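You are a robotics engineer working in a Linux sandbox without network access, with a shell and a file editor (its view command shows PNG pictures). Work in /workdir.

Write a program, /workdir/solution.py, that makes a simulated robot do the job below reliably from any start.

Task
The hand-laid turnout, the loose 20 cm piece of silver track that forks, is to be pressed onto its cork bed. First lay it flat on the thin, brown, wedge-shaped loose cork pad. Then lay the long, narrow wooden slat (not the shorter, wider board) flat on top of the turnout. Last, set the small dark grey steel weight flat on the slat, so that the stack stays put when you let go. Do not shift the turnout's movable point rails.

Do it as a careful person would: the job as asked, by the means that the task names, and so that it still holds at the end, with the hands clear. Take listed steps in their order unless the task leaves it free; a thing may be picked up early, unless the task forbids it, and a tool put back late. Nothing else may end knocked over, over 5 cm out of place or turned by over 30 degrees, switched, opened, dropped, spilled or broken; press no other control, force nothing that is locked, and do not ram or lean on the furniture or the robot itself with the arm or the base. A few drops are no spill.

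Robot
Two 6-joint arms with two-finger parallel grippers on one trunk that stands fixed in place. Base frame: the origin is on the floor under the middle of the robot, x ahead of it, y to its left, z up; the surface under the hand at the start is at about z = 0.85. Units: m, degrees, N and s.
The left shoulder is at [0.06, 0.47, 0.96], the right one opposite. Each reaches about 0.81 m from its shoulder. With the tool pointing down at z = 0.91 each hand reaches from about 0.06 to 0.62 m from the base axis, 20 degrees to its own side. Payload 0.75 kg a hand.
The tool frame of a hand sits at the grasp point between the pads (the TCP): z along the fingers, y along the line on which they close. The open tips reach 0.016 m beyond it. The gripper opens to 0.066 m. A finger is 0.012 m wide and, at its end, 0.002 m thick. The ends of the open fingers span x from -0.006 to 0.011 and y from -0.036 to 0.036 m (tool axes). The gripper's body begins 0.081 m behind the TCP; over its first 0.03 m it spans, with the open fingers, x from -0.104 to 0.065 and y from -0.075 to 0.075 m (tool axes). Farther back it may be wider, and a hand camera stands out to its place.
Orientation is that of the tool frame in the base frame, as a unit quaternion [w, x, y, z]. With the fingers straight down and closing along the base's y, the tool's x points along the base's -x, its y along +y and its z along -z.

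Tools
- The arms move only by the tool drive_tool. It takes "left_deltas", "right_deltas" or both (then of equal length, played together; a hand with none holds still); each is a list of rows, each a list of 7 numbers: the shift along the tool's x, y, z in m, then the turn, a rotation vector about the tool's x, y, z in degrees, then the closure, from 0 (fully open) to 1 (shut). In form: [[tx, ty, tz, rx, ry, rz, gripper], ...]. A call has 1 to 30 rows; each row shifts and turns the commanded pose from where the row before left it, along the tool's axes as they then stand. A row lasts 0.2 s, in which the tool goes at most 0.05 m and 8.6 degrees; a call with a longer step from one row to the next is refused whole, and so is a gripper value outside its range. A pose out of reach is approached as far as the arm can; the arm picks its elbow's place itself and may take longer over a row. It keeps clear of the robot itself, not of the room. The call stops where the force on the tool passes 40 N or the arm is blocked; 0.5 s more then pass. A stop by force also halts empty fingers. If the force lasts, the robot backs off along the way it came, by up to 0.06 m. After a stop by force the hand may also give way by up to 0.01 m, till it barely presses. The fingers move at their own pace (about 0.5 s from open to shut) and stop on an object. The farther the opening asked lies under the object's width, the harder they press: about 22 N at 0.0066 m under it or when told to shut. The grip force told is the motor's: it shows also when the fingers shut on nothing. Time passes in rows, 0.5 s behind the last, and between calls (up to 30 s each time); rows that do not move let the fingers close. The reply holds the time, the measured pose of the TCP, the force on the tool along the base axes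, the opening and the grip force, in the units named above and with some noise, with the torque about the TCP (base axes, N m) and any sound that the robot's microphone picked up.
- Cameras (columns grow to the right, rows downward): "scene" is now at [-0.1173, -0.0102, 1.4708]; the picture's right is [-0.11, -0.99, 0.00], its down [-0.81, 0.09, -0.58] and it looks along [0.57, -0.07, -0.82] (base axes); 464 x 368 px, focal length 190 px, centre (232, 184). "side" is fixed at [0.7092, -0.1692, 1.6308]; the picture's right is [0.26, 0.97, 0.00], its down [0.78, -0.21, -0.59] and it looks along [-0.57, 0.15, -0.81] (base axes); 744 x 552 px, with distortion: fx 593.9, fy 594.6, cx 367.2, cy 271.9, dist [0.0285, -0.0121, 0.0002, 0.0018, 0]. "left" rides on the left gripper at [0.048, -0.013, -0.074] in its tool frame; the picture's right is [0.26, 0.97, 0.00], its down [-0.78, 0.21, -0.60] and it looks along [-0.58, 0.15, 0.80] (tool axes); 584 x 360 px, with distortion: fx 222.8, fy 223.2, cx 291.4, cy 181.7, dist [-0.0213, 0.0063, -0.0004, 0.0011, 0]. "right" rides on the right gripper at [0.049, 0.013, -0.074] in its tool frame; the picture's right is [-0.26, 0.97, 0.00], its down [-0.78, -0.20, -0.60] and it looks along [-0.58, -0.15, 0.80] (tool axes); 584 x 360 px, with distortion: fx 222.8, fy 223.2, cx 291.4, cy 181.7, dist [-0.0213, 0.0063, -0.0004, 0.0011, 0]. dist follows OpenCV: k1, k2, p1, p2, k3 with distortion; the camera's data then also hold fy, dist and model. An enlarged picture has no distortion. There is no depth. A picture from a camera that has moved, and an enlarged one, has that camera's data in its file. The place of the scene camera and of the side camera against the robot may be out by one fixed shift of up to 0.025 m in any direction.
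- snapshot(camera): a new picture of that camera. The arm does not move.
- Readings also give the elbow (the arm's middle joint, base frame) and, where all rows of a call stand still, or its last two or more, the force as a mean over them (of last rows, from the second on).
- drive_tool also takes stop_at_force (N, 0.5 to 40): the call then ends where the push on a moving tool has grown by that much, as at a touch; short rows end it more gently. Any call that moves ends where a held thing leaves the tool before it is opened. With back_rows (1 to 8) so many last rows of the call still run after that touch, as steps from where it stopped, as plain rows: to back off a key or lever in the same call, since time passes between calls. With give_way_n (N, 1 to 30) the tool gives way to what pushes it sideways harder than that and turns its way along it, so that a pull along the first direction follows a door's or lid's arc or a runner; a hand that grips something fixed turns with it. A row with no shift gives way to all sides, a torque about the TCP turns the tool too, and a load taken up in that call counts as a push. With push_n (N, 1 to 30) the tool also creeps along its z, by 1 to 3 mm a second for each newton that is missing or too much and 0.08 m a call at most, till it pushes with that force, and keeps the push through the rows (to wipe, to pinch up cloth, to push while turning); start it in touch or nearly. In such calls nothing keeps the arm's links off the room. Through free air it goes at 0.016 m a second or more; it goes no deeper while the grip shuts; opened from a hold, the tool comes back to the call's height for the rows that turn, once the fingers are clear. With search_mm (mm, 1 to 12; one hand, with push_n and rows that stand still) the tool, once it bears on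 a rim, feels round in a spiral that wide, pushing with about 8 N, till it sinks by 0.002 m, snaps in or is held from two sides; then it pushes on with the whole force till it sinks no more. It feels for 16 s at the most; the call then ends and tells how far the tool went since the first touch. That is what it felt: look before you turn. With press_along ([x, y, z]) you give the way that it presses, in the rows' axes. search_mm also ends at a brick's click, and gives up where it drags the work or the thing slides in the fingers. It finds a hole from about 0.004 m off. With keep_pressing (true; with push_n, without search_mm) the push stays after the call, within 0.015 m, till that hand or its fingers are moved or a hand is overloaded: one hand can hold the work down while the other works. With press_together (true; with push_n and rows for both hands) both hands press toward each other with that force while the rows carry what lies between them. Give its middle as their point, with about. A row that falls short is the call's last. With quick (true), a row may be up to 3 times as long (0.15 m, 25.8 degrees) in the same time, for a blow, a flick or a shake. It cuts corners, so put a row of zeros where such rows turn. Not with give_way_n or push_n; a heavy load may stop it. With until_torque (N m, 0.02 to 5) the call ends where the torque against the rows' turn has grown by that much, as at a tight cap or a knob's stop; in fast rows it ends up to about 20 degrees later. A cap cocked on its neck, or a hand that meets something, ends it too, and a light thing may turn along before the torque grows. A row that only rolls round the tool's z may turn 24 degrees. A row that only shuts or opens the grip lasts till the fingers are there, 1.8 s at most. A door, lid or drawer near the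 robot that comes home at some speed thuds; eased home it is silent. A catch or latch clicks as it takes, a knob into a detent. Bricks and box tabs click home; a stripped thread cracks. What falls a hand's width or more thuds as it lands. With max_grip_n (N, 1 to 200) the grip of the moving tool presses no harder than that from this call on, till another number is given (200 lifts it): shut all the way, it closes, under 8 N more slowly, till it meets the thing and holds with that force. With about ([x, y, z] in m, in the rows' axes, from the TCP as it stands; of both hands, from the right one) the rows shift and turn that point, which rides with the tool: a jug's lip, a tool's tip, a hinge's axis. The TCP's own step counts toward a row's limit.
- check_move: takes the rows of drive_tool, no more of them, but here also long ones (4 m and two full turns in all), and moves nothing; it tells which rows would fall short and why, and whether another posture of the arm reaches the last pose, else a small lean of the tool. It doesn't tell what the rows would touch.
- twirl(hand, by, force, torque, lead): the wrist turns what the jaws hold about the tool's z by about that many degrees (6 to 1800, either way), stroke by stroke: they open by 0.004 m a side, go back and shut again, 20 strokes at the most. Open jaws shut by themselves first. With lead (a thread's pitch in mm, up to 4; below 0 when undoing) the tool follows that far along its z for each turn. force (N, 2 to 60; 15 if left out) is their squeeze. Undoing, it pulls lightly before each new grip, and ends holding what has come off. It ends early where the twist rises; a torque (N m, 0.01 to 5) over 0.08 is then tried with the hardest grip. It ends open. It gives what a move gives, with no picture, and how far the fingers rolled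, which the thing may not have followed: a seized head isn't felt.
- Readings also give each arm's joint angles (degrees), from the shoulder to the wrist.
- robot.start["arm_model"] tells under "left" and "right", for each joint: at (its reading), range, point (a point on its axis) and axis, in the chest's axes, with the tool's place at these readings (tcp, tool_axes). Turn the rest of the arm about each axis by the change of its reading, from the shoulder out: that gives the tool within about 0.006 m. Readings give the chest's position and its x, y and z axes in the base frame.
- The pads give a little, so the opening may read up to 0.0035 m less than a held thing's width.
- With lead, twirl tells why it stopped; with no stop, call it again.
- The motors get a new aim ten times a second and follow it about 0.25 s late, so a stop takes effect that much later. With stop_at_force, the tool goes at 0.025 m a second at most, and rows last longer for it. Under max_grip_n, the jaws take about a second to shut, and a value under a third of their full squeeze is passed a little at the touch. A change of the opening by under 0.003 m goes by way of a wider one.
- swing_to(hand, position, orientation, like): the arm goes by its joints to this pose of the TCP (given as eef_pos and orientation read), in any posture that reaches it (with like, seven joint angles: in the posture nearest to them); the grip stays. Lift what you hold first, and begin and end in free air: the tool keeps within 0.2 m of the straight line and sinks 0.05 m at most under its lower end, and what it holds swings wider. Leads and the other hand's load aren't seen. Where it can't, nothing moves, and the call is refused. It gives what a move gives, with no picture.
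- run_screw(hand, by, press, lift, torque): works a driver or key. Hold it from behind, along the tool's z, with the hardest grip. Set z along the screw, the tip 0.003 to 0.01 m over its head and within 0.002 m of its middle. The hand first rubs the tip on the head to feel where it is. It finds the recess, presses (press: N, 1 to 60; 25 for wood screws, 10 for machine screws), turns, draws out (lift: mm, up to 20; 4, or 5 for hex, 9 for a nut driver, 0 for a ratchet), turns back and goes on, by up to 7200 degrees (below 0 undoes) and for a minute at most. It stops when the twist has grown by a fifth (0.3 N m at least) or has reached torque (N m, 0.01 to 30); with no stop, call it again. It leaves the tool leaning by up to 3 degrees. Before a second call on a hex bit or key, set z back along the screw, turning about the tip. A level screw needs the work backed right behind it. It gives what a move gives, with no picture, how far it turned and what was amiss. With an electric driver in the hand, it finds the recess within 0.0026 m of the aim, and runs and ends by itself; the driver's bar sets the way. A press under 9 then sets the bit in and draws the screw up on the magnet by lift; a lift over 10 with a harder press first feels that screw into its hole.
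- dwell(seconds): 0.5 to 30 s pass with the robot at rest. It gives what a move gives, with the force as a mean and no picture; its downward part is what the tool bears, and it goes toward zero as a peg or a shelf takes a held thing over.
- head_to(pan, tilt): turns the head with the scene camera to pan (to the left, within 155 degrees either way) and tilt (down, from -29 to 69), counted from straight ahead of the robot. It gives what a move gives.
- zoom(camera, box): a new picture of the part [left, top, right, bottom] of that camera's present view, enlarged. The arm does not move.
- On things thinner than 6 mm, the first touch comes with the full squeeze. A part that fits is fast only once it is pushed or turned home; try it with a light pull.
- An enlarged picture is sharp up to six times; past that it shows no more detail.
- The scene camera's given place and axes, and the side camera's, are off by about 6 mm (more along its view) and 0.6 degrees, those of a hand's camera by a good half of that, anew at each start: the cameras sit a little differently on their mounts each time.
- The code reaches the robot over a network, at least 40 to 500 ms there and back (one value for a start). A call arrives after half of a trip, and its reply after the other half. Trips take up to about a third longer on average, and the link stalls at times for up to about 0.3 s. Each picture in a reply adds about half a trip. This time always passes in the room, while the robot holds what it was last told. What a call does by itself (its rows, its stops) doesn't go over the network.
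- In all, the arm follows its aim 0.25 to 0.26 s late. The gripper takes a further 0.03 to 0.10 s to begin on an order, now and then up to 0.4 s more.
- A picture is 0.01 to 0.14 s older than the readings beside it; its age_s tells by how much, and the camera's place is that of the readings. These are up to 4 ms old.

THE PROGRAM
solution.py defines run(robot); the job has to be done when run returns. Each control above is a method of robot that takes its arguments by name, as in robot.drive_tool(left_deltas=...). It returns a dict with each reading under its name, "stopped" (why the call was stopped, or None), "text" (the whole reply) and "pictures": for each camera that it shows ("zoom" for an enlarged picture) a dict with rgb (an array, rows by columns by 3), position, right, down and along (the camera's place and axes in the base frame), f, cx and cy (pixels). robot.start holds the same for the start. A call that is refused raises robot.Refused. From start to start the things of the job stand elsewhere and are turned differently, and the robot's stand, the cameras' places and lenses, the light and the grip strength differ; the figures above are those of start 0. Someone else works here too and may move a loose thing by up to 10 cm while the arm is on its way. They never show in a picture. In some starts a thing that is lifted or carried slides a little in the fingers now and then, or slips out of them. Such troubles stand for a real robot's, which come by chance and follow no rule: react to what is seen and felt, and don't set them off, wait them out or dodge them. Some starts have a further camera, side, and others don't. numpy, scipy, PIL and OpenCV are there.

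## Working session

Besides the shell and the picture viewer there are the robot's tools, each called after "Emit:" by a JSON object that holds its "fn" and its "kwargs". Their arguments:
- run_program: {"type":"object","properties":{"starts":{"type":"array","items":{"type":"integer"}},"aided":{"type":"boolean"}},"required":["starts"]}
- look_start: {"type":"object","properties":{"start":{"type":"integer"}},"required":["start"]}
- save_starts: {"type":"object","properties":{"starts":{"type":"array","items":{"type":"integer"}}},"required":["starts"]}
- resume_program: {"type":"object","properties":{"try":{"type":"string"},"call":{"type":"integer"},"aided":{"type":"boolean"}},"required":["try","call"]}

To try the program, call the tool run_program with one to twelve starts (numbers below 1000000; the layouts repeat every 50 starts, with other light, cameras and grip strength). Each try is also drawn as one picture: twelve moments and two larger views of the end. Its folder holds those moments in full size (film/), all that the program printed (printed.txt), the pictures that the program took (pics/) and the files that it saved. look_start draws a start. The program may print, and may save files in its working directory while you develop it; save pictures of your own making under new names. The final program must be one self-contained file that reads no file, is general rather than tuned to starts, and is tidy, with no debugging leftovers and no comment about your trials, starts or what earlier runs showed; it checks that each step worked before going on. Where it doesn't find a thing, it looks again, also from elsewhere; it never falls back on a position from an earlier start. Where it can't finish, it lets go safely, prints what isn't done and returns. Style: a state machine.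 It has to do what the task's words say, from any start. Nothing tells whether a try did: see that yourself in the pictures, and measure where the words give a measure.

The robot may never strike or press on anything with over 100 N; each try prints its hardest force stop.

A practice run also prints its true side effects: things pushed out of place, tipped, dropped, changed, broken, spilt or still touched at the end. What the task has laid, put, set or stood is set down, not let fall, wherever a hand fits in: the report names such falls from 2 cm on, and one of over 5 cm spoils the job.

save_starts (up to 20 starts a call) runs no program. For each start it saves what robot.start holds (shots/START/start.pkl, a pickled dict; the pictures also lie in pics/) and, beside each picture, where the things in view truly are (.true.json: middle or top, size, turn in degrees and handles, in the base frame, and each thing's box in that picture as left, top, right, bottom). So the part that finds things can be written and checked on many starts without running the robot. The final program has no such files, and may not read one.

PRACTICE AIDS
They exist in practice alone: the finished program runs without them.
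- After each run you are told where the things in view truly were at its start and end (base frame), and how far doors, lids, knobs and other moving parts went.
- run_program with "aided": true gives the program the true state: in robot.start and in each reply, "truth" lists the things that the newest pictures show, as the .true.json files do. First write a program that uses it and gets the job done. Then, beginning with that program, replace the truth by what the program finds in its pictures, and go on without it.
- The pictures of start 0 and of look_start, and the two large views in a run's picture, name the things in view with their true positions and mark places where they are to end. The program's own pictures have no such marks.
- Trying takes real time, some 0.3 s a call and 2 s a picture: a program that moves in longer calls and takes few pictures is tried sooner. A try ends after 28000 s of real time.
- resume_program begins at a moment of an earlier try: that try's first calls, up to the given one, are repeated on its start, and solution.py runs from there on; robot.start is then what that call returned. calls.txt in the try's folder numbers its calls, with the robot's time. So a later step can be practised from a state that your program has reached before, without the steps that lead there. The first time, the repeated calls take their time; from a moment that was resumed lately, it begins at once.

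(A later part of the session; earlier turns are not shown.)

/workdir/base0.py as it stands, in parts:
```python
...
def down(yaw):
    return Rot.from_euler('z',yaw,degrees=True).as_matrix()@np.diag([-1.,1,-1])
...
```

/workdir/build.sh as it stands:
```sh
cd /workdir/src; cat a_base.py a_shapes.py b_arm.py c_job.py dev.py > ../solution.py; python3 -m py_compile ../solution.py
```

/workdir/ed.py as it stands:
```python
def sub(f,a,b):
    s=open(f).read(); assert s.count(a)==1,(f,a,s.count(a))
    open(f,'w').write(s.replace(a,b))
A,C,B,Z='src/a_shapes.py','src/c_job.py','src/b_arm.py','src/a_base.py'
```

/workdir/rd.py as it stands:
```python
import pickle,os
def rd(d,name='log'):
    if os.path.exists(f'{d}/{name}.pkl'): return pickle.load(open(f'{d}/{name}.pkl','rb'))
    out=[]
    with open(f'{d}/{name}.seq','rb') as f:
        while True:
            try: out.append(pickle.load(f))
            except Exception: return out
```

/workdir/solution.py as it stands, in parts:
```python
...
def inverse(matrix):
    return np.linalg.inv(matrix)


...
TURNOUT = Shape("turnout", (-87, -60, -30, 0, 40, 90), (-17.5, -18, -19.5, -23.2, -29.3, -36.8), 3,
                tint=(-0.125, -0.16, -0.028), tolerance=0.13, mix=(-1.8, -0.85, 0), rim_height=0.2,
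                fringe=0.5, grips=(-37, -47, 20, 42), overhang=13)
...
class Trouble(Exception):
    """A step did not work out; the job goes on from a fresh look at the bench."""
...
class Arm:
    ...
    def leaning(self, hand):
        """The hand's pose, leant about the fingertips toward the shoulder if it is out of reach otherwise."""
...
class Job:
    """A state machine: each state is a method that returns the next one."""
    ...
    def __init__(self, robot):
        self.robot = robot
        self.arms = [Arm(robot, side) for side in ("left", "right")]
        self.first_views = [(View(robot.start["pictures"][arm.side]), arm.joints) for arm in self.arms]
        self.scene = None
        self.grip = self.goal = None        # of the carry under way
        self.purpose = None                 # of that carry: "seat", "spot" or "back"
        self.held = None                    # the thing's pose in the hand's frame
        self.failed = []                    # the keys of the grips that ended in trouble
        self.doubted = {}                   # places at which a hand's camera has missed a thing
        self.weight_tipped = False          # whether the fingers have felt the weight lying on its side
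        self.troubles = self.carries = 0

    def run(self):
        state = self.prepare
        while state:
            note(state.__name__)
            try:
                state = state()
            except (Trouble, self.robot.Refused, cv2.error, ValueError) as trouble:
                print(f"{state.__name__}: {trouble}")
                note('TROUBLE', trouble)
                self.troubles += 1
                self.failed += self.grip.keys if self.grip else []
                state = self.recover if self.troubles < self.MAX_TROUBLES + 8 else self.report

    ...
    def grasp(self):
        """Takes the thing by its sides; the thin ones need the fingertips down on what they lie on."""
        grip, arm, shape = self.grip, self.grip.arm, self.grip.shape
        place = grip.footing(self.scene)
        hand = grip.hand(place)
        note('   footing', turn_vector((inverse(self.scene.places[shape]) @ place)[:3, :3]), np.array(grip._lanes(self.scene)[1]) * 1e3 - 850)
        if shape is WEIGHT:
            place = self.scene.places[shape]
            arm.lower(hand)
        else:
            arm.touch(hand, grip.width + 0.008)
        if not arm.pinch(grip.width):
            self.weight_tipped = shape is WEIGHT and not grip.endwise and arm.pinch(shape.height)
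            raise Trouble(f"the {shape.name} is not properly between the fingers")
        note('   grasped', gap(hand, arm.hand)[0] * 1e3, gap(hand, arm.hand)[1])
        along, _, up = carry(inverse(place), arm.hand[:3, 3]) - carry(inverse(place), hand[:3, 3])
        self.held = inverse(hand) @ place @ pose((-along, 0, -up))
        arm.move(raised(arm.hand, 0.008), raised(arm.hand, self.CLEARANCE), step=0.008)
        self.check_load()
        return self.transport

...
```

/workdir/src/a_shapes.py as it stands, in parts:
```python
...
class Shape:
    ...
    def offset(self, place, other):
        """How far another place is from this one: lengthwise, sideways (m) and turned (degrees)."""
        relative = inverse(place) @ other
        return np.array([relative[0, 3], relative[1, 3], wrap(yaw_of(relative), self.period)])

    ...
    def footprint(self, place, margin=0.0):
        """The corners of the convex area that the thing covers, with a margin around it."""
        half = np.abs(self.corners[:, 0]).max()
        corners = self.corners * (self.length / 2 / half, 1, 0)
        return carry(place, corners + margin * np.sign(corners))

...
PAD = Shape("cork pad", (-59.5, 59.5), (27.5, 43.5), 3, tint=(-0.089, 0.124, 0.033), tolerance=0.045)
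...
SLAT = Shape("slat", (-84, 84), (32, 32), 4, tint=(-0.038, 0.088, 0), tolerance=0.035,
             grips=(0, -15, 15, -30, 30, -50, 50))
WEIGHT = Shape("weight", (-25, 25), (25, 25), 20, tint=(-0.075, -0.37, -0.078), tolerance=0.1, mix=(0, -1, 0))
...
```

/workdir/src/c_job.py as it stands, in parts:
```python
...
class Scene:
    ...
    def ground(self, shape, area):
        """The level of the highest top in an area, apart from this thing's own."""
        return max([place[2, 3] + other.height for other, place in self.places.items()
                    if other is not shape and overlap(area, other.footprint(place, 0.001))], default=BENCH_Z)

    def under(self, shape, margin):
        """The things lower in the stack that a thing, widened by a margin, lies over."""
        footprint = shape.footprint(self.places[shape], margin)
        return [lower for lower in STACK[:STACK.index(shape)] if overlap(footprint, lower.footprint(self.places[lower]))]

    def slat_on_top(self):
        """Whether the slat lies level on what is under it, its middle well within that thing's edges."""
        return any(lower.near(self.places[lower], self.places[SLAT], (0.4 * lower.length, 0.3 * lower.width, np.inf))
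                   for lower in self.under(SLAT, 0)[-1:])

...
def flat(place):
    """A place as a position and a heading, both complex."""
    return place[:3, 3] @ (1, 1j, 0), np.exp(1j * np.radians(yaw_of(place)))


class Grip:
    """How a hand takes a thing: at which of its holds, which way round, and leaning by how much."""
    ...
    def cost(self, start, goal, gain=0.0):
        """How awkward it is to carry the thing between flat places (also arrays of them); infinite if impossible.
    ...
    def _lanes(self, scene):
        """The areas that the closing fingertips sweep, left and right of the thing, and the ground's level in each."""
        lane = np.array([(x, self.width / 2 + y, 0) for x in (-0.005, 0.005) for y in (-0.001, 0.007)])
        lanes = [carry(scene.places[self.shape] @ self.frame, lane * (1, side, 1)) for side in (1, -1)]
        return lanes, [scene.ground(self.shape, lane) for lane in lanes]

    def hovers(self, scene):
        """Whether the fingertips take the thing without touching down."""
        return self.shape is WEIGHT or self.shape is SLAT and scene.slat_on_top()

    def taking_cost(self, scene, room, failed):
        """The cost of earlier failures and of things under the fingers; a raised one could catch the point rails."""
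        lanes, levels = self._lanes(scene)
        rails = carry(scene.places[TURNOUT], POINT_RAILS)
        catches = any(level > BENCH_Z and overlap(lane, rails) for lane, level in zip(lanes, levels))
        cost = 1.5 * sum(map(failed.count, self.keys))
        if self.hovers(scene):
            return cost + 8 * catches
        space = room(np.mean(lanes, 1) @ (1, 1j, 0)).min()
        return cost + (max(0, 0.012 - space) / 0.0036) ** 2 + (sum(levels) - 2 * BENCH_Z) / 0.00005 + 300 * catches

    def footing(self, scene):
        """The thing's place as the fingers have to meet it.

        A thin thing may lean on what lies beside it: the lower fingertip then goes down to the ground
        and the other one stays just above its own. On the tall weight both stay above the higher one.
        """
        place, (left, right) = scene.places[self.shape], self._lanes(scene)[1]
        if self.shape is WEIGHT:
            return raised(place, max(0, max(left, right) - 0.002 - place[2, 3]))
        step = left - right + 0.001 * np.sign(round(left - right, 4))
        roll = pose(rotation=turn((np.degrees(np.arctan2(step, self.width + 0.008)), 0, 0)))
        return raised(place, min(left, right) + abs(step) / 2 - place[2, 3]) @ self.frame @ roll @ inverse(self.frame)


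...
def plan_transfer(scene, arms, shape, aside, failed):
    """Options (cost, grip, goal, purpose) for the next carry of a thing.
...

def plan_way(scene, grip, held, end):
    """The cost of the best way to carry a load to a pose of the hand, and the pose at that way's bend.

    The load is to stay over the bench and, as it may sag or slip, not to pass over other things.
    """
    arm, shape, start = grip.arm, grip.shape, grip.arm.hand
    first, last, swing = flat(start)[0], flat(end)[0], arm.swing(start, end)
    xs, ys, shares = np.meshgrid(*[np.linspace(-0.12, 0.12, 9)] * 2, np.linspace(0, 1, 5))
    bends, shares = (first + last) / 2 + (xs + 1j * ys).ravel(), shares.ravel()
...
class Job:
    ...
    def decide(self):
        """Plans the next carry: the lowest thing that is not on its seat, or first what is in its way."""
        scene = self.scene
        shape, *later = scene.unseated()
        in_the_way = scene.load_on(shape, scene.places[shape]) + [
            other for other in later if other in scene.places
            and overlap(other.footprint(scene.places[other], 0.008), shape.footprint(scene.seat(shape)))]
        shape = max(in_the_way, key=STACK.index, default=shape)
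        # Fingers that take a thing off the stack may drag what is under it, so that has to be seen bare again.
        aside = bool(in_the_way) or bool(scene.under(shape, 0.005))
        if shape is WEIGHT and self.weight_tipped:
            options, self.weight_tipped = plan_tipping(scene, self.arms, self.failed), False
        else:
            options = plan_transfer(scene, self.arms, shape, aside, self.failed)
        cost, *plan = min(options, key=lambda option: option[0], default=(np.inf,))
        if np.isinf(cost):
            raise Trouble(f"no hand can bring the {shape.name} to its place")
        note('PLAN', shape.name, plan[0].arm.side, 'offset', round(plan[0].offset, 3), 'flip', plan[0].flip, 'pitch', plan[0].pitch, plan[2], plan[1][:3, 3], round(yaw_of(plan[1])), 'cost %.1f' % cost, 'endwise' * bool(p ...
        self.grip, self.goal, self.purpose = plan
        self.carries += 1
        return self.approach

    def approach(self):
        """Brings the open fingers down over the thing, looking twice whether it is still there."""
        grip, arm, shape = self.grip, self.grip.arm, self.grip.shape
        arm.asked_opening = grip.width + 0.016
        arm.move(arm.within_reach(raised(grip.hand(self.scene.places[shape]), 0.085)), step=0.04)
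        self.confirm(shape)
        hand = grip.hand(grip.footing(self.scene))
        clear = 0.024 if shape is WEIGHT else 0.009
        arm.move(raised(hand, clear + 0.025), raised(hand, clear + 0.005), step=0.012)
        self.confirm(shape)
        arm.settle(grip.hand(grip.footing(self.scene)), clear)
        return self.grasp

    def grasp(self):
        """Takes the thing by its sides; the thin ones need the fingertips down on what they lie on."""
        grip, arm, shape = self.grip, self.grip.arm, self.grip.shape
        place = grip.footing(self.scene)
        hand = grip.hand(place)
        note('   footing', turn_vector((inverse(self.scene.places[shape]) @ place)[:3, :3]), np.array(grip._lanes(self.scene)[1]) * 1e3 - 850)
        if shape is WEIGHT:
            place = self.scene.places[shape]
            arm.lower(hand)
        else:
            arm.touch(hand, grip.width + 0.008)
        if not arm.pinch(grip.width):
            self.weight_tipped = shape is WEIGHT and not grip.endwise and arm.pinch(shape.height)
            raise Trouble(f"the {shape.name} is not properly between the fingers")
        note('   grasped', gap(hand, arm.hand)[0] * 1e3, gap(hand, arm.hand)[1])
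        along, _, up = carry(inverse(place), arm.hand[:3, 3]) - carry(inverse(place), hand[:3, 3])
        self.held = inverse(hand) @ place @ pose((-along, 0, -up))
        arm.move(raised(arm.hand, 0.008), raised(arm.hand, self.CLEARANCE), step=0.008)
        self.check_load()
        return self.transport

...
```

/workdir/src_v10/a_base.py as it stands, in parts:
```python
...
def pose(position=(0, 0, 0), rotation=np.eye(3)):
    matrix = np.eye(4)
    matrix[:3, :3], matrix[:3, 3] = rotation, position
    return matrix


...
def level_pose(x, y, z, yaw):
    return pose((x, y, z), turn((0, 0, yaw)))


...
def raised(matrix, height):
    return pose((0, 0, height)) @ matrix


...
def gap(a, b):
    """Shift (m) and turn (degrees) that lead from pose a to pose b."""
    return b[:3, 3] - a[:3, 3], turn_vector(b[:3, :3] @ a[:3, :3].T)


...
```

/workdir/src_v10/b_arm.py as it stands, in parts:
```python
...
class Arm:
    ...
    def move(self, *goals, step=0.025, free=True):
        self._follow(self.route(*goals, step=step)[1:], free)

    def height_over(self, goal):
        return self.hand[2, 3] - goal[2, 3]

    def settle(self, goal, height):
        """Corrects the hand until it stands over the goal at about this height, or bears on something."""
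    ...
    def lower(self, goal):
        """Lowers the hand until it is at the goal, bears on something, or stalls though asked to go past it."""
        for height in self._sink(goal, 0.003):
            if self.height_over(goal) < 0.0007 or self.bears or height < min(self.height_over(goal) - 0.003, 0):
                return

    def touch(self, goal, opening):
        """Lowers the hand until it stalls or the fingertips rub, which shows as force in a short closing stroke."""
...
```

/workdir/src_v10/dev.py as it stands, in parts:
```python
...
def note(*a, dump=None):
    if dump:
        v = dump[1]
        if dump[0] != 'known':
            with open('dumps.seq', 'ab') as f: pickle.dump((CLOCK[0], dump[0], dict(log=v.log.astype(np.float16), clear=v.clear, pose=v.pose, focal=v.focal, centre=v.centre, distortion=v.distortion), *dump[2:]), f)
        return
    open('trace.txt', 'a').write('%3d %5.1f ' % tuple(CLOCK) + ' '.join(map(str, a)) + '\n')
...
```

```bash
cd /workdir; python3 - <<'E'
from ed import *
sub(C,'''    def hovers(self, scene):
        """Whether the fingertips take the thing without touching down."""
        return self.shape is WEIGHT or self.shape is SLAT and scene.slat_on_top()

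''','')
sub(C,"        if self.hovers(scene):\n","        if self.shape is SLAT and scene.slat_on_top():\n")
sub(C,'''        and the other one stays just above its own. On the tall weight both stay above the higher one.
        """
        place, (left, right) = scene.places[self.shape], self._lanes(scene)[1]
''','''        and the other one stays just above its own. On the tall weight both stay above the higher one,
        and on a slat that lies on top of the stack, above its underside.
        """
        place, (left, right) = scene.places[self.shape], self._lanes(scene)[1]
        if self.shape is SLAT and scene.slat_on_top():
            return raised(place, scene.ground(SLAT, SLAT.footprint(place)) + 0.0007 - place[2, 3])
''')
sub(C,'''        if shape is WEIGHT:
            place = self.scene.places[shape]
            arm.lower(hand)
        else:
''','''        if shape is WEIGHT or shape is SLAT and self.scene.slat_on_top():
            place = self.scene.places[shape]
            arm.lower(hand)
        else:
''')
sub(C,'''def plan_way(''','''def plan_sliding(scene, arms, failed):
    """Options for a slat that lies too close beside the stack for a finger: it is slid away by its top."""
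    place, top = scene.places[SLAT], (level_pose(0, 0, SLAT.height, 90), 0.04)
    goal = place @ pose((0, -0.02 * np.sign(SLAT.offset(place, scene.places[PAD])[1]), 0))
    grips = [Grip(arm, SLAT, top, flip, pitch) for arm, flip, pitch in product(arms, (0, 180), range(-24, 25, 8))]
    return [(grip.cost(flat(place), flat(goal)) + sum(map(failed.count, grip.keys)), grip, goal, "slide")
            for grip in grips]


def plan_way(''')
sub(C,'''        else:
            options = plan_transfer(scene, self.arms, shape, aside, self.failed)
''','''        elif shape is SLAT and scene.under(SLAT, 0.006) and not scene.under(SLAT, -0.006 if self.missed is SLAT else -0.001):
            options = plan_sliding(scene, self.arms, self.failed)
        else:
            options = plan_transfer(scene, self.arms, shape, aside, self.failed)
''')
sub(C,'''        arm.settle(grip.hand(grip.footing(self.scene)), clear)
        return self.grasp
''','''        arm.settle(grip.hand(grip.footing(self.scene)), clear)
        return self.slide if self.purpose == "slide" else self.grasp

    def slide(self):
        """Presses the fingertips on the slat and draws it clear of the stack."""
        grip, arm = self.grip, self.grip.arm
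        hand = grip.hand(self.scene.places[SLAT])
        arm.touch(hand, grip.width + 0.008)
        depth = arm.height_over(hand) - 0.004
        arm.move(raised(hand, depth), raised(grip.hand(self.goal), depth), step=0.003, free=False)
        note('   slid', gap(grip.hand(self.goal), arm.hand)[0] * 1e3)
        return self.let_go
''')
E
grep -n "weight_tipped" src/c_job.py
```

```text
379:        self.weight_tipped = False          # whether the fingers have felt the weight lying on its side
444:        if shape is WEIGHT and self.weight_tipped:
445:            options, self.weight_tipped = plan_tipping(scene, self.arms, self.failed), False
493:            self.weight_tipped = shape is WEIGHT and not grip.endwise and arm.pinch(shape.height)
```

```bash
cd /workdir; python3 - <<'E'
from ed import *
sub(C,'''        elif shape is SLAT and scene.under(SLAT, 0.006) and not scene.under(SLAT, -0.006 if self.missed is SLAT else -0.001):
            options = plan_sliding(scene, self.arms, self.failed)
        else:
            options = plan_transfer(scene, self.arms, shape, aside, self.failed)
''','''        else:
            options = plan_transfer(scene, self.arms, shape, aside, self.failed)
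        if shape is SLAT and aside and not scene.under(SLAT, -0.008 if self.slat_missed else -0.003):
            options, self.slat_missed = options + plan_sliding(scene, self.arms, self.failed), False
''')
sub(C,'''    return [(grip.cost(flat(place), flat(goal)) + sum(map(failed.count, grip.keys)), grip, goal, "slide")
''','''    return [(40 + grip.cost(flat(place), flat(goal)) + sum(map(failed.count, grip.keys)), grip, goal, "slide")
''')
sub(C,'''        self.troubles = self.carries = 0
''','''        self.slat_missed = False            # whether they have closed over the slat, which is thus not leaning
        self.troubles = self.carries = 0
''')
sub(C,'''            raise Trouble(f"the {shape.name} is not properly''','''            self.slat_missed = shape is SLAT
            raise Trouble(f"the {shape.name} is not properly''')
sub(C,'''                self.failed += self.grip.keys if self.grip else []
''','''                if self.grip:       # a thing may slip from the best hold, so only a failed grasp counts against that
                    self.failed += self.grip.keys if self.held is None else self.grip.keys[1:]
''')
sub(C,'''# of that carry: "seat", "spot" or "back"''','''# of that carry: "seat", "spot", "slide" or "back"''')
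E
cat > src/x_odd.py <<'E'

# fault injection (development only): things are let go at odd places on and beside their seats
import zlib
Job.MAX_CARRIES = 45
ODD = {}
def odd_list(robot):
    rng = np.random.default_rng(zlib.crc32(np.asarray(robot.start['pictures']['left']['rgb']).tobytes()[:3000]) + ODD_SEED)
    u, s = rng.uniform, lambda: rng.choice([-1, 1])
    kinds = dict(T1=lambda: (u(-15, 15), s() * u(3, 8), s() * u(7, 20)), T2=lambda: (s() * u(22, 40), u(-8, 8), u(-12, 12)),
                 T3=lambda: (u(-20, 20), s() * u(14, 32), u(-10, 10)),
                 S1=lambda: (u(-15, 15), u(-6, 6), s() * u(7, 30)), S2=lambda: (u(-20, 20), s() * u(36, 39), 0),
                 S3=lambda: (u(-20, 20), s() * u(8, 33), u(-10, 10)))
    out = {TURNOUT: [], SLAT: [], WEIGHT: []}
    for kind in ODD_KINDS(rng):
        x, y, a = kinds[kind]()
        if kind == 'S2': a = np.sign(y) * 3.8
        out[TURNOUT if kind[0] == 'T' else SLAT].append((kind, x, y, a))
    return out
_hand_at_goal = Job.hand_at_goal
def hand_at_goal(self):
    if not ODD: ODD.update(odd_list(self.robot))
    shape = self.grip.shape
    if self.purpose == 'seat' and ODD[shape]:
        _, x, y, a = ODD[shape][0]
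        seat = self.scene.seat(shape); on_seat = inverse(seat) @ self.goal
        return self.grip.arm.leaning(seat @ level_pose(x / 1e3, y / 1e3, 0, a) @ on_seat @ inverse(self.held))
    return _hand_at_goal(self)
Job.hand_at_goal = hand_at_goal
_set_down = Job.set_down
def set_down(self):
    shape = self.grip.shape; old = self.scene.places[shape]
    out = _set_down(self)
    if self.purpose == 'seat' and ODD[shape]:
        note('INJECT %s %.0f %.0f %.0f' % ODD[shape].pop(0)); self.scene.places[shape] = old
    return out
Job.set_down = set_down
E
sh build.sh; cat >> solution.py <<'E'
ODD_SEED = 0
ODD_KINDS = lambda rng: [rng.choice(['T1', 'T2', 'T3']), 'T1', 'S1', 'S2', 'S3']
E
cat src/x_odd.py >> solution.py; python3 -m py_compile solution.py; timeout 300 python3 t63.py src 6 | tail -12
```

```text
multiprocessing.pool.RemoteTraceback: 
"""
Traceback (most recent call last):
  File "/workdir/t63.py", line 13, in one
    while sc.unseated() and job.carries<12:
          ~~~~~~~~~~~^^
  File "<string>", line 960, in unseated
  File "<string>", line 960, in <genexpr>
  File "<string>", line 943, in _seated
  File "<string>", line 951, in _track_sticks_out
AttributeError: 'Scene' object has no attribute 'grey_before'
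"""

The above exception was the direct cause of the following exception:

Traceback (most recent call last):
  File "/workdir/t63.py", line 36, in <module>
    with Pool(2) as p: C=sum(p.map(one,R),collections.Counter())
                             ~~~~~^^^^^^^
AttributeError: 'Scene' object has no attribute 'grey_before'
```

```bash
cd /workdir; sed -n 1,20p t63.py | cut -c1-260; sed -i 's/^\(\s*\)while sc.unseated()/\1sc.grey_before=None; job.slat_missed=False\n&/' t63.py; timeout 400 python3 t63.py src 6 | tail -12
```

```text
import pickle,sys,os,collections
src=sys.argv[1]
exec(''.join(open(f'/workdir/{src}/'+f).read() for f in ('a_base.py','a_shapes.py','b_arm.py','c_job.py')))
def note(*a,dump=None): pass
BY={s.name:s for s in STACK}
def one(rec):
    run,b,places,ad=rec; C=collections.Counter(); log=[]
    sc=Scene.__new__(Scene); sc.bench=BenchMap.__new__(BenchMap); sc.bench.__dict__.update(b); sc.places={BY[k]:v for k,v in places.items()}; sc.earlier={}
    arms=[]
    for d in ad:
        a=Arm.__new__(Arm); a.__dict__.update(d); a.chain=Chain.__new__(Chain); a.chain.__dict__.update(d['chain']); arms.append(a)
    job=Job.__new__(Job); job.scene=sc; job.arms=arms; job.failed=[]; job.carries=0; job.weight_tipped=False
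    while sc.unseated() and job.carries<12:
        job.decide(); g=job.grip; arm,s=g.arm,g.shape; hand=g.hand(sc.places[s]); job.held=inverse(hand)@sc.places[s]
        def put(h):
            for t in arm.route(h): arm.joints=arm.joints_for(t,arm.joints)
        arm.joints=arm.chain.solve(arm.upright(0.26,0.37,1.12),arm.chain.rest); put(raised(hand,0.024))
        def move(*goals,step=0.02,free=True):
            hs=arm.route(*goals,step=0.005)
            for p,q in zip(hs,hs[1:]):
018_start60 18.1 right 0 24 [ 346.9 -182.1  857.4] [-48.   0.   0.]
013_start13 20.4 left 180 24 [380.3 196.1 857.4] [48. -0.  0.]
('n', 'carries') 5.000
('run', '013_start13') 0.065
('run', '018_start62') 0.010
('slat', 'free') 0.416
('slat', 'over stack') 0.069
('slat', 'over weight') 0.012
('turnout', 'free') 0.176
('turnout', 'over stack') 0.071
('weight', 'free') 0.416
('weight', 'over stack') 0.056
```

Emit:
{"fn": "run_program", "kwargs": {"starts": [53,59,72,79,66,64], "aided": true}}

```text
start 53: the program ran to its end; ended at 757 s after 479 calls; force stops 0; side effects: none; picture: runs/025_start53/film.png
truly, at the start (base frame, m): hand-laid turnout middle [0.309, 0.04, 0.851], turned -90.0 degrees; cork turnout pad middle [0.302, -0.117, 0.851], turned 75.0 degrees; wooden slat middle [0.477, 0.077, 0.852], turned 104.0 degrees; steel gluing weight middle [0.215, 0.106, 0.86], turned 127.0 degrees; point blades middle [0.276, 0.048, 0.852], turned to 0.0 degrees (shut 0.0, open 1.0); basswood tie board middle [0.472, -0.28, 0.851], turned -90.0 degrees; throw bar middle [0.223, 0.052, 0.851], slid to 0.0 (shut 0.0, open 0.002); tie stub middle [0.535, 0.174, 0.851], turned -40.0 degrees; needle file middle [0.579, 0.012, 0.851], turned -55.0 degrees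; art brush middle [0.34, -0.435, 0.855], turned -2.0 degrees; glue spreader middle [0.56, 0.18, 0.852], turned -90.0 degrees; sanding block middle [0.485, 0.375, 0.865], turned -86.0 degrees; scrap of sandpaper middle [0.57, 0.126, 0.852]; tie stain jar lid middle [0.34, -0.51, 0.895], turned -90.0 degrees; tie stain jar middle [0.34, -0.51, 0.874], turned -90.0 degrees; black plastic chip middle [0.677, 0.002, 0.851], turned -90.0 degrees
truly, at the end (base frame, m): hand-laid turnout middle [0.313, -0.119, 0.854], turned -9.0 degrees; cork turnout pad middle [0.301, -0.117, 0.851], turned 74.0 degrees; wooden slat middle [0.307, -0.12, 0.858], turned 78.0 degrees; steel gluing weight middle [0.308, -0.12, 0.87], turned 79.0 degrees; tie stain jar lid middle [0.34, -0.51, 0.895], turned -90.0 degrees; art brush middle [0.34, -0.435, 0.855], turned -2.0 degrees; tie stain jar middle [0.34, -0.51, 0.874], turned -90.0 degrees; throw bar middle [0.288, -0.202, 0.854], slid to 0.0 (shut 0.0, open 0.002); teaspoon middle [0.24, -0.55, 0.857], turned -85.0 degrees; sanding block middle [0.485, 0.375, 0.865], turned -86.0 degrees; point blades middle [0.3, -0.151, 0.855], turned to 0.0 degrees (shut 0.0, open 1.0); tumbler middle [0.44, -0.55, 0.896], turned -90.0 degrees; basswood tie board middle [0.472, -0.28, 0.851], turned -90.0 degrees; paper cup middle [0.34, -0.64, 0.906], turned -90.0 degrees; sponge middle [0.54, -0.48, 0.866]; track cleaning block middle [0.565, 0.38, 0.859], turned -82.0 degrees
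truly, parts that move: point blades turns from 0 (shut) to 1 (open) degrees: 0 at the start, 0 to 0 on the way, 0 at the end; throw bar slides from 0 (shut) to 2 (open) mm: 0 at the start, 0 to 0 on the way, 0 at the end; nippers handle turns from 0 (shut) to 56 (open) degrees: -0 at the start, -0 to -0 on the way, -0 at the end
Done: turnout on the cork pad, slat on the turnout, weight on the slat.

start 59: the program ran to its end; ended at 810 s after 473 calls; force stops 0; side effects: none; picture: runs/025_start59/film.png
truly, at the start (base frame, m): hand-laid turnout middle [0.359, -0.06, 0.851], turned -90.0 degrees; cork turnout pad middle [0.437, -0.16, 0.851], turned 76.0 degrees; wooden slat middle [0.427, 0.237, 0.852], turned -102.0 degrees; steel gluing weight middle [0.3, 0.151, 0.86], turned 91.0 degrees; point blades middle [0.326, -0.052, 0.852], turned to 0.0 degrees (shut 0.0, open 1.0); sanding block middle [0.535, 0.275, 0.865], turned -86.0 degrees; needle file middle [0.629, -0.089, 0.851], turned -55.0 degrees; dried glue flake middle [0.626, -0.116, 0.85], turned -90.0 degrees; tie stub middle [0.585, 0.074, 0.851], turned -40.0 degrees; scrap of sandpaper middle [0.62, 0.026, 0.852]; glue spreader middle [0.61, 0.08, 0.852], turned -90.0 degrees; basswood tie board middle [0.522, -0.38, 0.851], turned -90.0 degrees; track cleaning block middle [0.615, 0.28, 0.859], turned -82.0 degrees; white styrene chip middle [0.712, -0.053, 0.851], turned -90.0 degrees; black plastic chip middle [0.727, -0.098, 0.851], turned -90.0 degrees; spool of solder middle [0.598, 0.38, 0.866], turned -90.0 degrees
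truly, at the end (base frame, m): hand-laid turnout middle [0.448, -0.163, 0.854], turned -7.0 degrees; cork turnout pad middle [0.437, -0.16, 0.851], turned 76.0 degrees; wooden slat middle [0.441, -0.163, 0.858], turned -100.0 degrees; steel gluing weight middle [0.441, -0.161, 0.87], turned 80.0 degrees; art brush middle [0.39, -0.535, 0.855], turned -2.0 degrees; tie stain jar lid middle [0.39, -0.61, 0.895], turned -90.0 degrees; point blades middle [0.435, -0.195, 0.855], turned to 0.3 degrees (shut 0.0, open 1.0); tie stain jar middle [0.39, -0.61, 0.874], turned -90.0 degrees; basswood tie board middle [0.522, -0.38, 0.851], turned -90.0 degrees; sanding block middle [0.535, 0.275, 0.865], turned -86.0 degrees; pencil middle [0.515, 0.5, 0.854], turned -87.0 degrees; teaspoon middle [0.29, -0.65, 0.857], turned -85.0 degrees; spool of solder middle [0.598, 0.38, 0.866], turned -90.0 degrees; tumbler middle [0.49, -0.65, 0.896], turned -90.0 degrees; paper cup middle [0.39, -0.74, 0.906], turned -90.0 degrees; track cleaning block middle [0.615, 0.28, 0.859], turned -82.0 degrees
truly, parts that move: point blades turns from 0 (shut) to 1 (open) degrees: 0 at the start, 0 to 0.3 on the way, 0.3 at the end; throw bar slides from 0 (shut) to 2 (open) mm: 0 at the start, 0 to 0.4 on the way, 0.4 at the end; nippers handle turns from 0 (shut) to 56 (open) degrees: -0 at the start, -0 to -0 on the way, -0 at the end
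Done: turnout on the cork pad, slat on the turnout, weight on the slat.

start 72: the program ran to its end; ended at 735 s after 453 calls; force stops 0; side effects: none; picture: runs/025_start72/film.png
truly, at the start (base frame, m): hand-laid turnout middle [0.309, 0.04, 0.851], turned -90.0 degrees; cork turnout pad middle [0.27, -0.063, 0.851], turned -134.0 degrees; wooden slat middle [0.352, 0.28, 0.852], turned 81.0 degrees; steel gluing weight middle [0.386, 0.107, 0.86], turned -16.0 degrees; point blades middle [0.276, 0.048, 0.852], turned to 0.0 degrees (shut 0.0, open 1.0); sanding block middle [0.485, 0.375, 0.865], turned -86.0 degrees; throw bar middle [0.223, 0.052, 0.851], slid to 0.0 (shut 0.0, open 0.002); track cleaning block middle [0.565, 0.38, 0.859], turned -82.0 degrees; spool of solder middle [0.548, 0.48, 0.866], turned -90.0 degrees; glue spreader middle [0.56, 0.18, 0.852], turned -90.0 degrees; pencil middle [0.465, 0.6, 0.854], turned -87.0 degrees; needle file middle [0.579, 0.012, 0.851], turned -55.0 degrees; basswood tie board middle [0.472, -0.28, 0.851], turned -90.0 degrees; scrap of sandpaper middle [0.57, 0.126, 0.852]; nippers handle middle [0.674, 0.22, 0.857], turned to -0.0 degrees (shut 0.0, open 56.0); strip of plastic ties middle [0.733, 0.205, 0.851], turned -87.0 degrees
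truly, at the end (base frame, m): hand-laid turnout middle [0.258, -0.053, 0.854], turned 142.0 degrees; cork turnout pad middle [0.269, -0.06, 0.851], turned -133.0 degrees; wooden slat middle [0.263, -0.056, 0.858], turned 50.0 degrees; steel gluing weight middle [0.264, -0.055, 0.87], turned -131.0 degrees; tie stain jar lid middle [0.34, -0.51, 0.895], turned -90.0 degrees; art brush middle [0.34, -0.435, 0.855], turned -2.0 degrees; tie stain jar middle [0.34, -0.51, 0.874], turned -90.0 degrees; teaspoon middle [0.24, -0.55, 0.857], turned -85.0 degrees; sanding block middle [0.485, 0.375, 0.865], turned -86.0 degrees; tumbler middle [0.44, -0.55, 0.896], turned -90.0 degrees; basswood tie board middle [0.472, -0.28, 0.851], turned -90.0 degrees; paper cup middle [0.34, -0.64, 0.906], turned -90.0 degrees; sponge middle [0.54, -0.48, 0.866]; track cleaning block middle [0.565, 0.38, 0.859], turned -82.0 degrees; spool of solder middle [0.548, 0.48, 0.866], turned -90.0 degrees; pencil middle [0.465, 0.6, 0.854], turned -87.0 degrees
truly, parts that move: point blades turns from 0 (shut) to 1 (open) degrees: 0 at the start, 0 to 0 on the way, 0 at the end; throw bar slides from 0 (shut) to 2 (open) mm: 0 at the start, 0 to 0 on the way, 0 at the end; nippers handle turns from 0 (shut) to 56 (open) degrees: -0 at the start, -0 to -0 on the way, -0 at the end
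transport: the turnout has slipped out
approach: the slat is not where it was
Done: turnout on the cork pad, slat on the turnout, weight on the slat.

start 79: the program ran to its end; ended at 625 s after 392 calls; force stops 0; side effects: none; picture: runs/025_start79/film.png
truly, at the start (base frame, m): hand-laid turnout middle [0.309, -0.06, 0.851], turned -90.0 degrees; cork turnout pad middle [0.241, -0.129, 0.851], turned -14.0 degrees; wooden slat middle [0.442, 0.059, 0.852], turned 57.0 degrees; steel gluing weight middle [0.333, 0.057, 0.86], turned -40.0 degrees; point blades middle [0.276, -0.052, 0.852], turned to 0.0 degrees (shut 0.0, open 1.0); throw bar middle [0.223, -0.049, 0.851], slid to 0.0 (shut 0.0, open 0.002); basswood tie board middle [0.472, -0.38, 0.851], turned -90.0 degrees; needle file middle [0.579, -0.089, 0.851], turned -55.0 degrees; sanding block middle [0.485, 0.275, 0.865], turned -86.0 degrees; glue spreader middle [0.56, 0.08, 0.852], turned -90.0 degrees; scrap of sandpaper middle [0.57, 0.026, 0.852]; black plastic chip middle [0.677, -0.098, 0.851], turned -90.0 degrees; art brush middle [0.34, -0.535, 0.855], turned -2.0 degrees; yellow foam shim middle [0.671, -0.041, 0.851], turned -90.0 degrees; track cleaning block middle [0.565, 0.28, 0.859], turned -82.0 degrees; tie stain jar lid middle [0.34, -0.61, 0.895], turned -90.0 degrees
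truly, at the end (base frame, m): hand-laid turnout middle [0.211, -0.133, 0.854], turned -100.0 degrees; cork turnout pad middle [0.244, -0.128, 0.851], turned -16.0 degrees; wooden slat middle [0.442, 0.059, 0.852], turned 57.0 degrees; steel gluing weight middle [0.333, 0.057, 0.86], turned -40.0 degrees; art brush middle [0.34, -0.535, 0.855], turned -2.0 degrees; tie stain jar lid middle [0.34, -0.61, 0.895], turned -90.0 degrees; basswood tie board middle [0.472, -0.38, 0.851], turned -90.0 degrees; tie stain jar middle [0.34, -0.61, 0.874], turned -90.0 degrees; sanding block middle [0.485, 0.275, 0.865], turned -86.0 degrees; pencil middle [0.465, 0.5, 0.854], turned -87.0 degrees; point blades middle [0.18, -0.119, 0.855], turned to 0.0 degrees (shut 0.0, open 1.0); offcut of ties middle [0.515, 0.46, 0.851], turned -75.0 degrees; spool of solder middle [0.548, 0.38, 0.866], turned -90.0 degrees; throw bar middle [0.129, -0.107, 0.854], slid to 0.0 (shut 0.0, open 0.002); teaspoon middle [0.24, -0.65, 0.857], turned -85.0 degrees; offcut of ties middle [0.53, 0.495, 0.851], turned -35.0 degrees
truly, parts that move: point blades turns from 0 (shut) to 1 (open) degrees: 0 at the start, 0 to 0 on the way, 0 at the end; throw bar slides from 0 (shut) to 2 (open) mm: 0 at the start, 0 to 0 on the way, 0 at the end
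approach: the turnout is not where it was
grasp: the right hand finds nothing to land on
grasp: the right hand finds nothing to land on
approach: the turnout is not where it was
grasp: the right hand finds nothing to land on
approach: the turnout is not where it was
grasp: the right hand finds nothing to land on
grasp: the right hand finds nothing to land on
approach: the turnout is not where it was
grasp: the right hand finds nothing to land on
grasp: the right hand finds nothing to land on
grasp: the right hand finds nothing to land on
approach: the turnout is not where it was
grasp: the right hand finds nothing to land on
grasp: the right hand finds nothing to land on
approach: the turnout is not where it was
grasp: the right hand finds nothing to land on
Not done: the turnout is not seen lying on the cork pad.
Not done: the slat is not seen lying on the turnout.
Not done: the weight is not seen lying on the slat.

start 66: the program ran to its end; ended at 961 s after 516 calls; force stops 0; side effects: none; picture: runs/025_start66/film.png
truly, at the start (base frame, m): hand-laid turnout middle [0.409, 0.04, 0.851], turned -90.0 degrees; cork turnout pad middle [0.366, -0.172, 0.851], turned 40.0 degrees; wooden slat middle [0.462, 0.261, 0.852], turned -163.0 degrees; steel gluing weight middle [0.486, 0.162, 0.86], turned -79.0 degrees; point blades middle [0.376, 0.048, 0.852], turned to 0.0 degrees (shut 0.0, open 1.0); throw bar middle [0.323, 0.051, 0.851], slid to 0.0 (shut 0.0, open 0.002); tie stub middle [0.635, 0.174, 0.851], turned -40.0 degrees; sanding block middle [0.585, 0.375, 0.865], turned -86.0 degrees; glue spreader middle [0.66, 0.18, 0.852], turned -90.0 degrees; scrap of sandpaper middle [0.67, 0.126, 0.852]; track cleaning block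 middle [0.665, 0.38, 0.859], turned -82.0 degrees; needle file middle [0.679, 0.011, 0.851], turned -55.0 degrees; basswood tie board middle [0.572, -0.28, 0.851], turned -90.0 degrees; nippers handle middle [0.774, 0.22, 0.857], turned to -0.0 degrees (shut 0.0, open 56.0); spool of solder middle [0.648, 0.48, 0.866], turned -90.0 degrees; art brush middle [0.44, -0.435, 0.855], turned -2.0 degrees
truly, at the end (base frame, m): hand-laid turnout middle [0.374, -0.179, 0.854], turned -43.0 degrees; cork turnout pad middle [0.365, -0.172, 0.851], turned 40.0 degrees; wooden slat middle [0.367, -0.177, 0.858], turned 44.0 degrees; steel gluing weight middle [0.368, -0.176, 0.87], turned -136.0 degrees; throw bar middle [0.308, -0.234, 0.854], slid to 0.0 (shut 0.0, open 0.002); tie stain jar lid middle [0.44, -0.51, 0.895], turned -90.0 degrees; point blades middle [0.345, -0.198, 0.855], turned to 0.0 degrees (shut 0.0, open 1.0); art brush middle [0.44, -0.435, 0.855], turned -2.0 degrees; tie stain jar middle [0.44, -0.51, 0.874], turned -90.0 degrees; teaspoon middle [0.34, -0.55, 0.857], turned -85.0 degrees; paper cup middle [0.44, -0.64, 0.906], turned -90.0 degrees; tumbler middle [0.54, -0.55, 0.896], turned -90.0 degrees; basswood tie board middle [0.572, -0.28, 0.851], turned -90.0 degrees; sanding block middle [0.585, 0.375, 0.865], turned -86.0 degrees
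truly, parts that move: point blades turns from 0 (shut) to 1 (open) degrees: 0 at the start, 0 to 0 on the way, 0 at the end; throw bar slides from 0 (shut) to 2 (open) mm: 0 at the start, 0 to 0 on the way, 0 at the end; nippers handle turns from 0 (shut) to 56 (open) degrees: -0 at the start, -0 to -0 on the way, -0 at the end
approach: the turnout is not where it was
Done: turnout on the cork pad, slat on the turnout, weight on the slat.

start 64: the program ran to its end; ended at 800 s after 504 calls; force stops 0; side effects: none; picture: runs/025_start64/film.png
truly, at the start (base frame, m): hand-laid turnout middle [0.309, -0.01, 0.851], turned -90.0 degrees; cork turnout pad middle [0.346, -0.197, 0.851], turned 81.0 degrees; wooden slat middle [0.399, 0.184, 0.852], turned 26.0 degrees; steel gluing weight middle [0.24, 0.153, 0.86], turned 171.0 degrees; point blades middle [0.276, -0.002, 0.852], turned to 0.0 degrees (shut 0.0, open 1.0); throw bar middle [0.223, 0.001, 0.851], slid to 0.0 (shut 0.0, open 0.002); tie stub middle [0.535, 0.124, 0.851], turned -40.0 degrees; sanding block middle [0.485, 0.325, 0.865], turned -86.0 degrees; glue spreader middle [0.56, 0.13, 0.852], turned -90.0 degrees; scrap of sandpaper middle [0.57, 0.076, 0.852]; track cleaning block middle [0.565, 0.33, 0.859], turned -82.0 degrees; needle file middle [0.579, -0.039, 0.851], turned -55.0 degrees; basswood tie board middle [0.472, -0.33, 0.851], turned -90.0 degrees; nippers handle middle [0.674, 0.17, 0.857], turned to -0.0 degrees (shut 0.0, open 56.0); spool of solder middle [0.548, 0.43, 0.866], turned -90.0 degrees; yellow foam shim middle [0.671, 0.009, 0.851], turned -90.0 degrees
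truly, at the end (base frame, m): hand-laid turnout middle [0.357, -0.198, 0.854], turned -2.0 degrees; cork turnout pad middle [0.347, -0.197, 0.851], turned 81.0 degrees; wooden slat middle [0.348, -0.198, 0.858], turned -96.0 degrees; steel gluing weight middle [0.349, -0.196, 0.87], turned 85.0 degrees; throw bar middle [0.342, -0.283, 0.854], slid to 0.0003 (shut 0.0, open 0.002); tie stain jar lid middle [0.34, -0.56, 0.895], turned -90.0 degrees; art brush middle [0.34, -0.485, 0.855], turned -2.0 degrees; point blades middle [0.347, -0.231, 0.855], turned to 0.2 degrees (shut 0.0, open 1.0); tie stain jar middle [0.34, -0.56, 0.874], turned -90.0 degrees; basswood tie board middle [0.472, -0.33, 0.851], turned -90.0 degrees; sanding block middle [0.485, 0.325, 0.865], turned -86.0 degrees; teaspoon middle [0.24, -0.6, 0.857], turned -85.0 degrees; tumbler middle [0.44, -0.6, 0.896], turned -90.0 degrees; pencil middle [0.465, 0.55, 0.854], turned -87.0 degrees; spool of solder middle [0.548, 0.43, 0.866], turned -90.0 degrees; paper cup middle [0.34, -0.69, 0.906], turned -90.0 degrees
truly, parts that move: point blades turns from 0 (shut) to 1 (open) degrees: 0 at the start, 0 to 0.2 on the way, 0.2 at the end; throw bar slides from 0 (shut) to 2 (open) mm: 0 at the start, 0 to 0.3 on the way, 0.3 at the end; nippers handle turns from 0 (shut) to 56 (open) degrees: -0 at the start, -0 to -0 on the way, -0 at the end
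Done: turnout on the cork pad, slat on the turnout, weight on the slat.
```

```bash
cd /workdir; cat > t73.py <<'E'
# one line per carry: plan, what else moved, trouble
import sys,re,glob,numpy as np
from rd import rd
NM={'hand-laid turnout':'T','cork turnout pad':'P','wooden slat':'S','steel gluing weight':'W'}
def one(d,show_all=False):
    tr=[l.split() for l in open(d+'/trace.txt')]
    st=[];cur={}
    for n,k,o in rd(d):
        for t in o.get('truth') or []:
            if t['name'] in NM: cur[NM[t['name']]]=np.array([*(1e3*np.array(t['centre'])),t.get('yaw',0),t.get('tilt',0)])
            if t['name']=='point blades' and t.get('now') is not None: cur['b']=t['now']
        st.append(dict(cur))
    P=[i for i,w in enumerate(tr) if len(w)>2 and w[2]=='PLAN']+[len(tr)]
    print('==',d[5:]); odd=False
    for a,b in zip(P,P[1:]):
        w=tr[a]; c0=int(w[0]); c1=int(tr[b][0]) if b<len(tr) else len(st)-1; me=w[3][0].upper()
        s='%d %s %s %s p%s %s c%s'%(c0,me,w[4][0],w[6],w[10],w[11],w[w.index('cost')+1])
        flag=False
        for x in tr[a:b]:
            if 'footing' in x: s+=' lv'+''.join(re.findall(r'\[(.*?)\]',' '.join(x))[-1].replace('.','').split())
            if 'INJECT' in x: s+=' >>'+' '.join(x[3:])
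            if 'TROUBLE' in x: s+=' !'+' '.join(x[3:]).replace('the held thing left the tool; the commanded pose is now the measured one','slip')[-42:]; flag=True
            if 'slid' in x: s+=' '+' '.join(x[2:])
        for k in 'PTSW':
            dv=st[c1][k]-st[c0][k]; m=np.hypot(*dv[:2]); r=(dv[3]+90)%180-90
            if (k!=me or w[11]=='slide') and (m>1.6 or abs(r)>1.5): s+=' %s moved %.0f/%.0f'%(k,m,r); flag=True
        tl=[abs((x[me][4]+45)%90-45) for x in st[c0:c1+1]]
        if max(tl)>6: s+=' tilt%d'%max(tl)
        bl=[x.get('b',0) for x in st[c0:c1+1]]
        if max(bl)-min(bl)>0.05: s+=' BLADES %.1f..%.1f..%.1f @%d'%(bl[0],max(bl),bl[-1],c0+next(i for i,v in enumerate(bl) if abs(v-bl[0])>0.05)); flag=True
        if flag or odd or show_all or '>>' in s: print('  ',s)
        odd='>>' in s or (flag and '!' in s) or w[11]=='slide'
for d in sorted(glob.glob('runs/'+sys.argv[1]+'*')): one(d,len(sys.argv)>2)
E
python3 t73.py 025 | cut -c1-150
```

```text
== 025_start53
   8 T r -0.037 p0 seat c6.4 lv00 >>T3 -6 -17 2
   43 T r -0.065 p0 spot c31.9 lv00
   76 T r -0.037 p0 seat c0.1 lv00 >>T1 -10 -4 11
   115 T r -0.065 p0 spot c36.5 lv00
   207 S r 0.0 p0 seat c0.2 lv00 >>S1 -12 -3 13
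   244 S r 0.0 p0 spot c8.2 lv36
   273 S r 0.0 p0 seat c0.0 lv00 >>S2 12 -37 -4
   305 S r 0.0 p0 slide c40.3 slid [-1.52 2.6 0.74] S moved 15/0
   322 S r 0.0 p0 seat c0.0 lv00 >>S3 -16 -30 10
   352 S r -0.03 p0 spot c23.8 lv60
== 025_start59
   8 T r -0.037 p0 seat c0.7 lv00 >>T3 -6 25 -1
   40 T r -0.065 p0 spot c31.7 lv00 BLADES 0.0..0.3..0.3 @54
   70 T r -0.037 p0 seat c0.2 lv00 >>T1 -2 -6 18
   100 T r 0.072 p0 spot c40.7 lv00
   199 S r 0.0 p0 seat c0.2 lv00 >>S1 9 -4 23
   231 S r 0.015 p0 spot c10.7 lv36
   263 S r 0.0 p0 seat c0.1 lv00 >>S2 0 37 4
   294 S r 0.0 p0 slide c40.2 slid [3.21 0.02 1.08] S moved 15/-1
   311 S r 0.0 p0 seat c0.1 lv00 >>S3 2 -8 7
   344 S r 0.015 p0 spot c141.6 lv60 tilt10
== 025_start64
   8 T r -0.037 p0 seat c0.8 lv00 >>T3 -1 16 -2
   39 T r 0.072 p0 spot c38.0 lv00
   68 T r -0.037 p0 seat c0.2 lv00 >>T1 3 -4 20
   100 T r 0.072 p0 spot c39.0 lv00
   203 S r 0.0 p0 seat c2.2 lv00 >>S1 6 -5 18
   237 S r 0.015 p0 spot c10.6 lv36 BLADES 0.0..0.2..0.2 @248
   264 S r 0.0 p0 seat c0.1 lv00 >>S2 6 38 4
   302 S r 0.0 p0 slide c40.2 slid [4.67 0.56 1.15] S moved 12/0
   321 S r 0.0 p0 seat c0.1 lv00 >>S3 -9 -27 -6 tilt8
   363 S r 0.03 p0 spot c148.3 lv60 tilt8
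== 025_start66
   32 T r -0.037 p0 seat c0.2 lv00 >>T3 11 21 5
   68 T r 0.072 p0 spot c45.9 !the turnout is not where it was
   77 T r -0.037 p0 seat c0.0 lv00 >>T1 7 4 18
   114 T r 0.082 p0 spot c41.8 lv00
   206 S r 0.0 p0 seat c0.2 lv00 >>S1 -3 -1 -8
   243 S r 0.0 p0 spot c8.0 lv33
   273 S r 0.0 p0 seat c0.0 lv00 >>S2 -17 37 4
   310 S r 0.0 p0 slide c40.5 slid [6.03 0.65 0.4 ] S moved 19/0
   329 S r 0.0 p0 seat c0.0 lv00 >>S3 4 -21 5 tilt8
   382 S r 0.015 p0 spot c141.4 lv60 tilt8
== 025_start72
   8 T l -0.037 p0 seat c1.4 lv00 >>T2 -38 8 2
   40 T r -0.037 p0 spot c8.5 lv00
   69 T r -0.037 p0 seat c0.0 lv00 >>T1 -4 6 -17 P moved 2/1
   102 T r -0.065 p0 spot c41.5 lv00 tilt9
   131 T r -0.037 p0 seat c0.0 lv00 !the turnout has slipped out
   151 T r -0.037 p0 seat c1.5 lv00
   179 S l 0.0 p8 seat c1.7 lv00 >>S1 3 1 -23
   215 S r -0.015 p0 spot c10.4 lv36 T moved 3/-1
   243 S r 0.0 p0 seat c0.0 lv00 >>S2 -7 38 4
   280 S r 0.0 p0 slide c40.5 slid [-8.61 9.83 1.21] S moved 11/0
   298 S r 0.0 p0 seat c0.5 lv00 >>S3 17 10 -0 tilt11
   345 S r 0.0 p0 spot c139.1 lv60 tilt11
   381 S r 0.0 p0 seat c0.0 !the slat is not where it was
   390 S r 0.015 p0 seat c2.3 lv00
== 025_start79
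   8 T r -0.037 p0 seat c0.4 lv00 >>T2 -33 -4 2
   45 T r -0.037 p0 spot c19.8 !the turnout is not where it was
   51 T r -0.037 p0 spot c21.6 lv00 !the right hand finds nothing to land on
   80 T r -0.037 p0 spot c24.3 lv00 !the right hand finds nothing to land on
   108 T r -0.037 p0 spot c26.1 !the turnout is not where it was
   114 T r -0.037 p0 spot c28.9 lv00 !the right hand finds nothing to land on
   140 T r -0.037 p0 spot c30.6 !the turnout is not where it was
   146 T r -0.047 p0 spot c31.0 lv00 !the right hand finds nothing to land on
   174 T r -0.047 p0 spot c32.7 lv00 !the right hand finds nothing to land on
   200 T r -0.037 p0 spot c33.4 !the turnout is not where it was
   206 T r -0.037 p0 spot c35.1 lv00 !the right hand finds nothing to land on
   230 T r -0.047 p0 spot c35.5 lv00 !the right hand finds nothing to land on
   261 T r -0.047 p0 spot c37.2 lv00 !the right hand finds nothing to land on
   294 T r -0.037 p0 spot c37.9 !the turnout is not where it was
   300 T r -0.037 p0 spot c39.6 lv00 !the right hand finds nothing to land on P moved 2/-1
   329 T r -0.047 p0 spot c40.0 lv00 !the right hand finds nothing to land on
   354 T r -0.047 p0 spot c41.7 !the turnout is not where it was
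   363 T r -0.037 p0 spot c42.4 lv00 !the right hand finds nothing to land on P moved 1/-2
```

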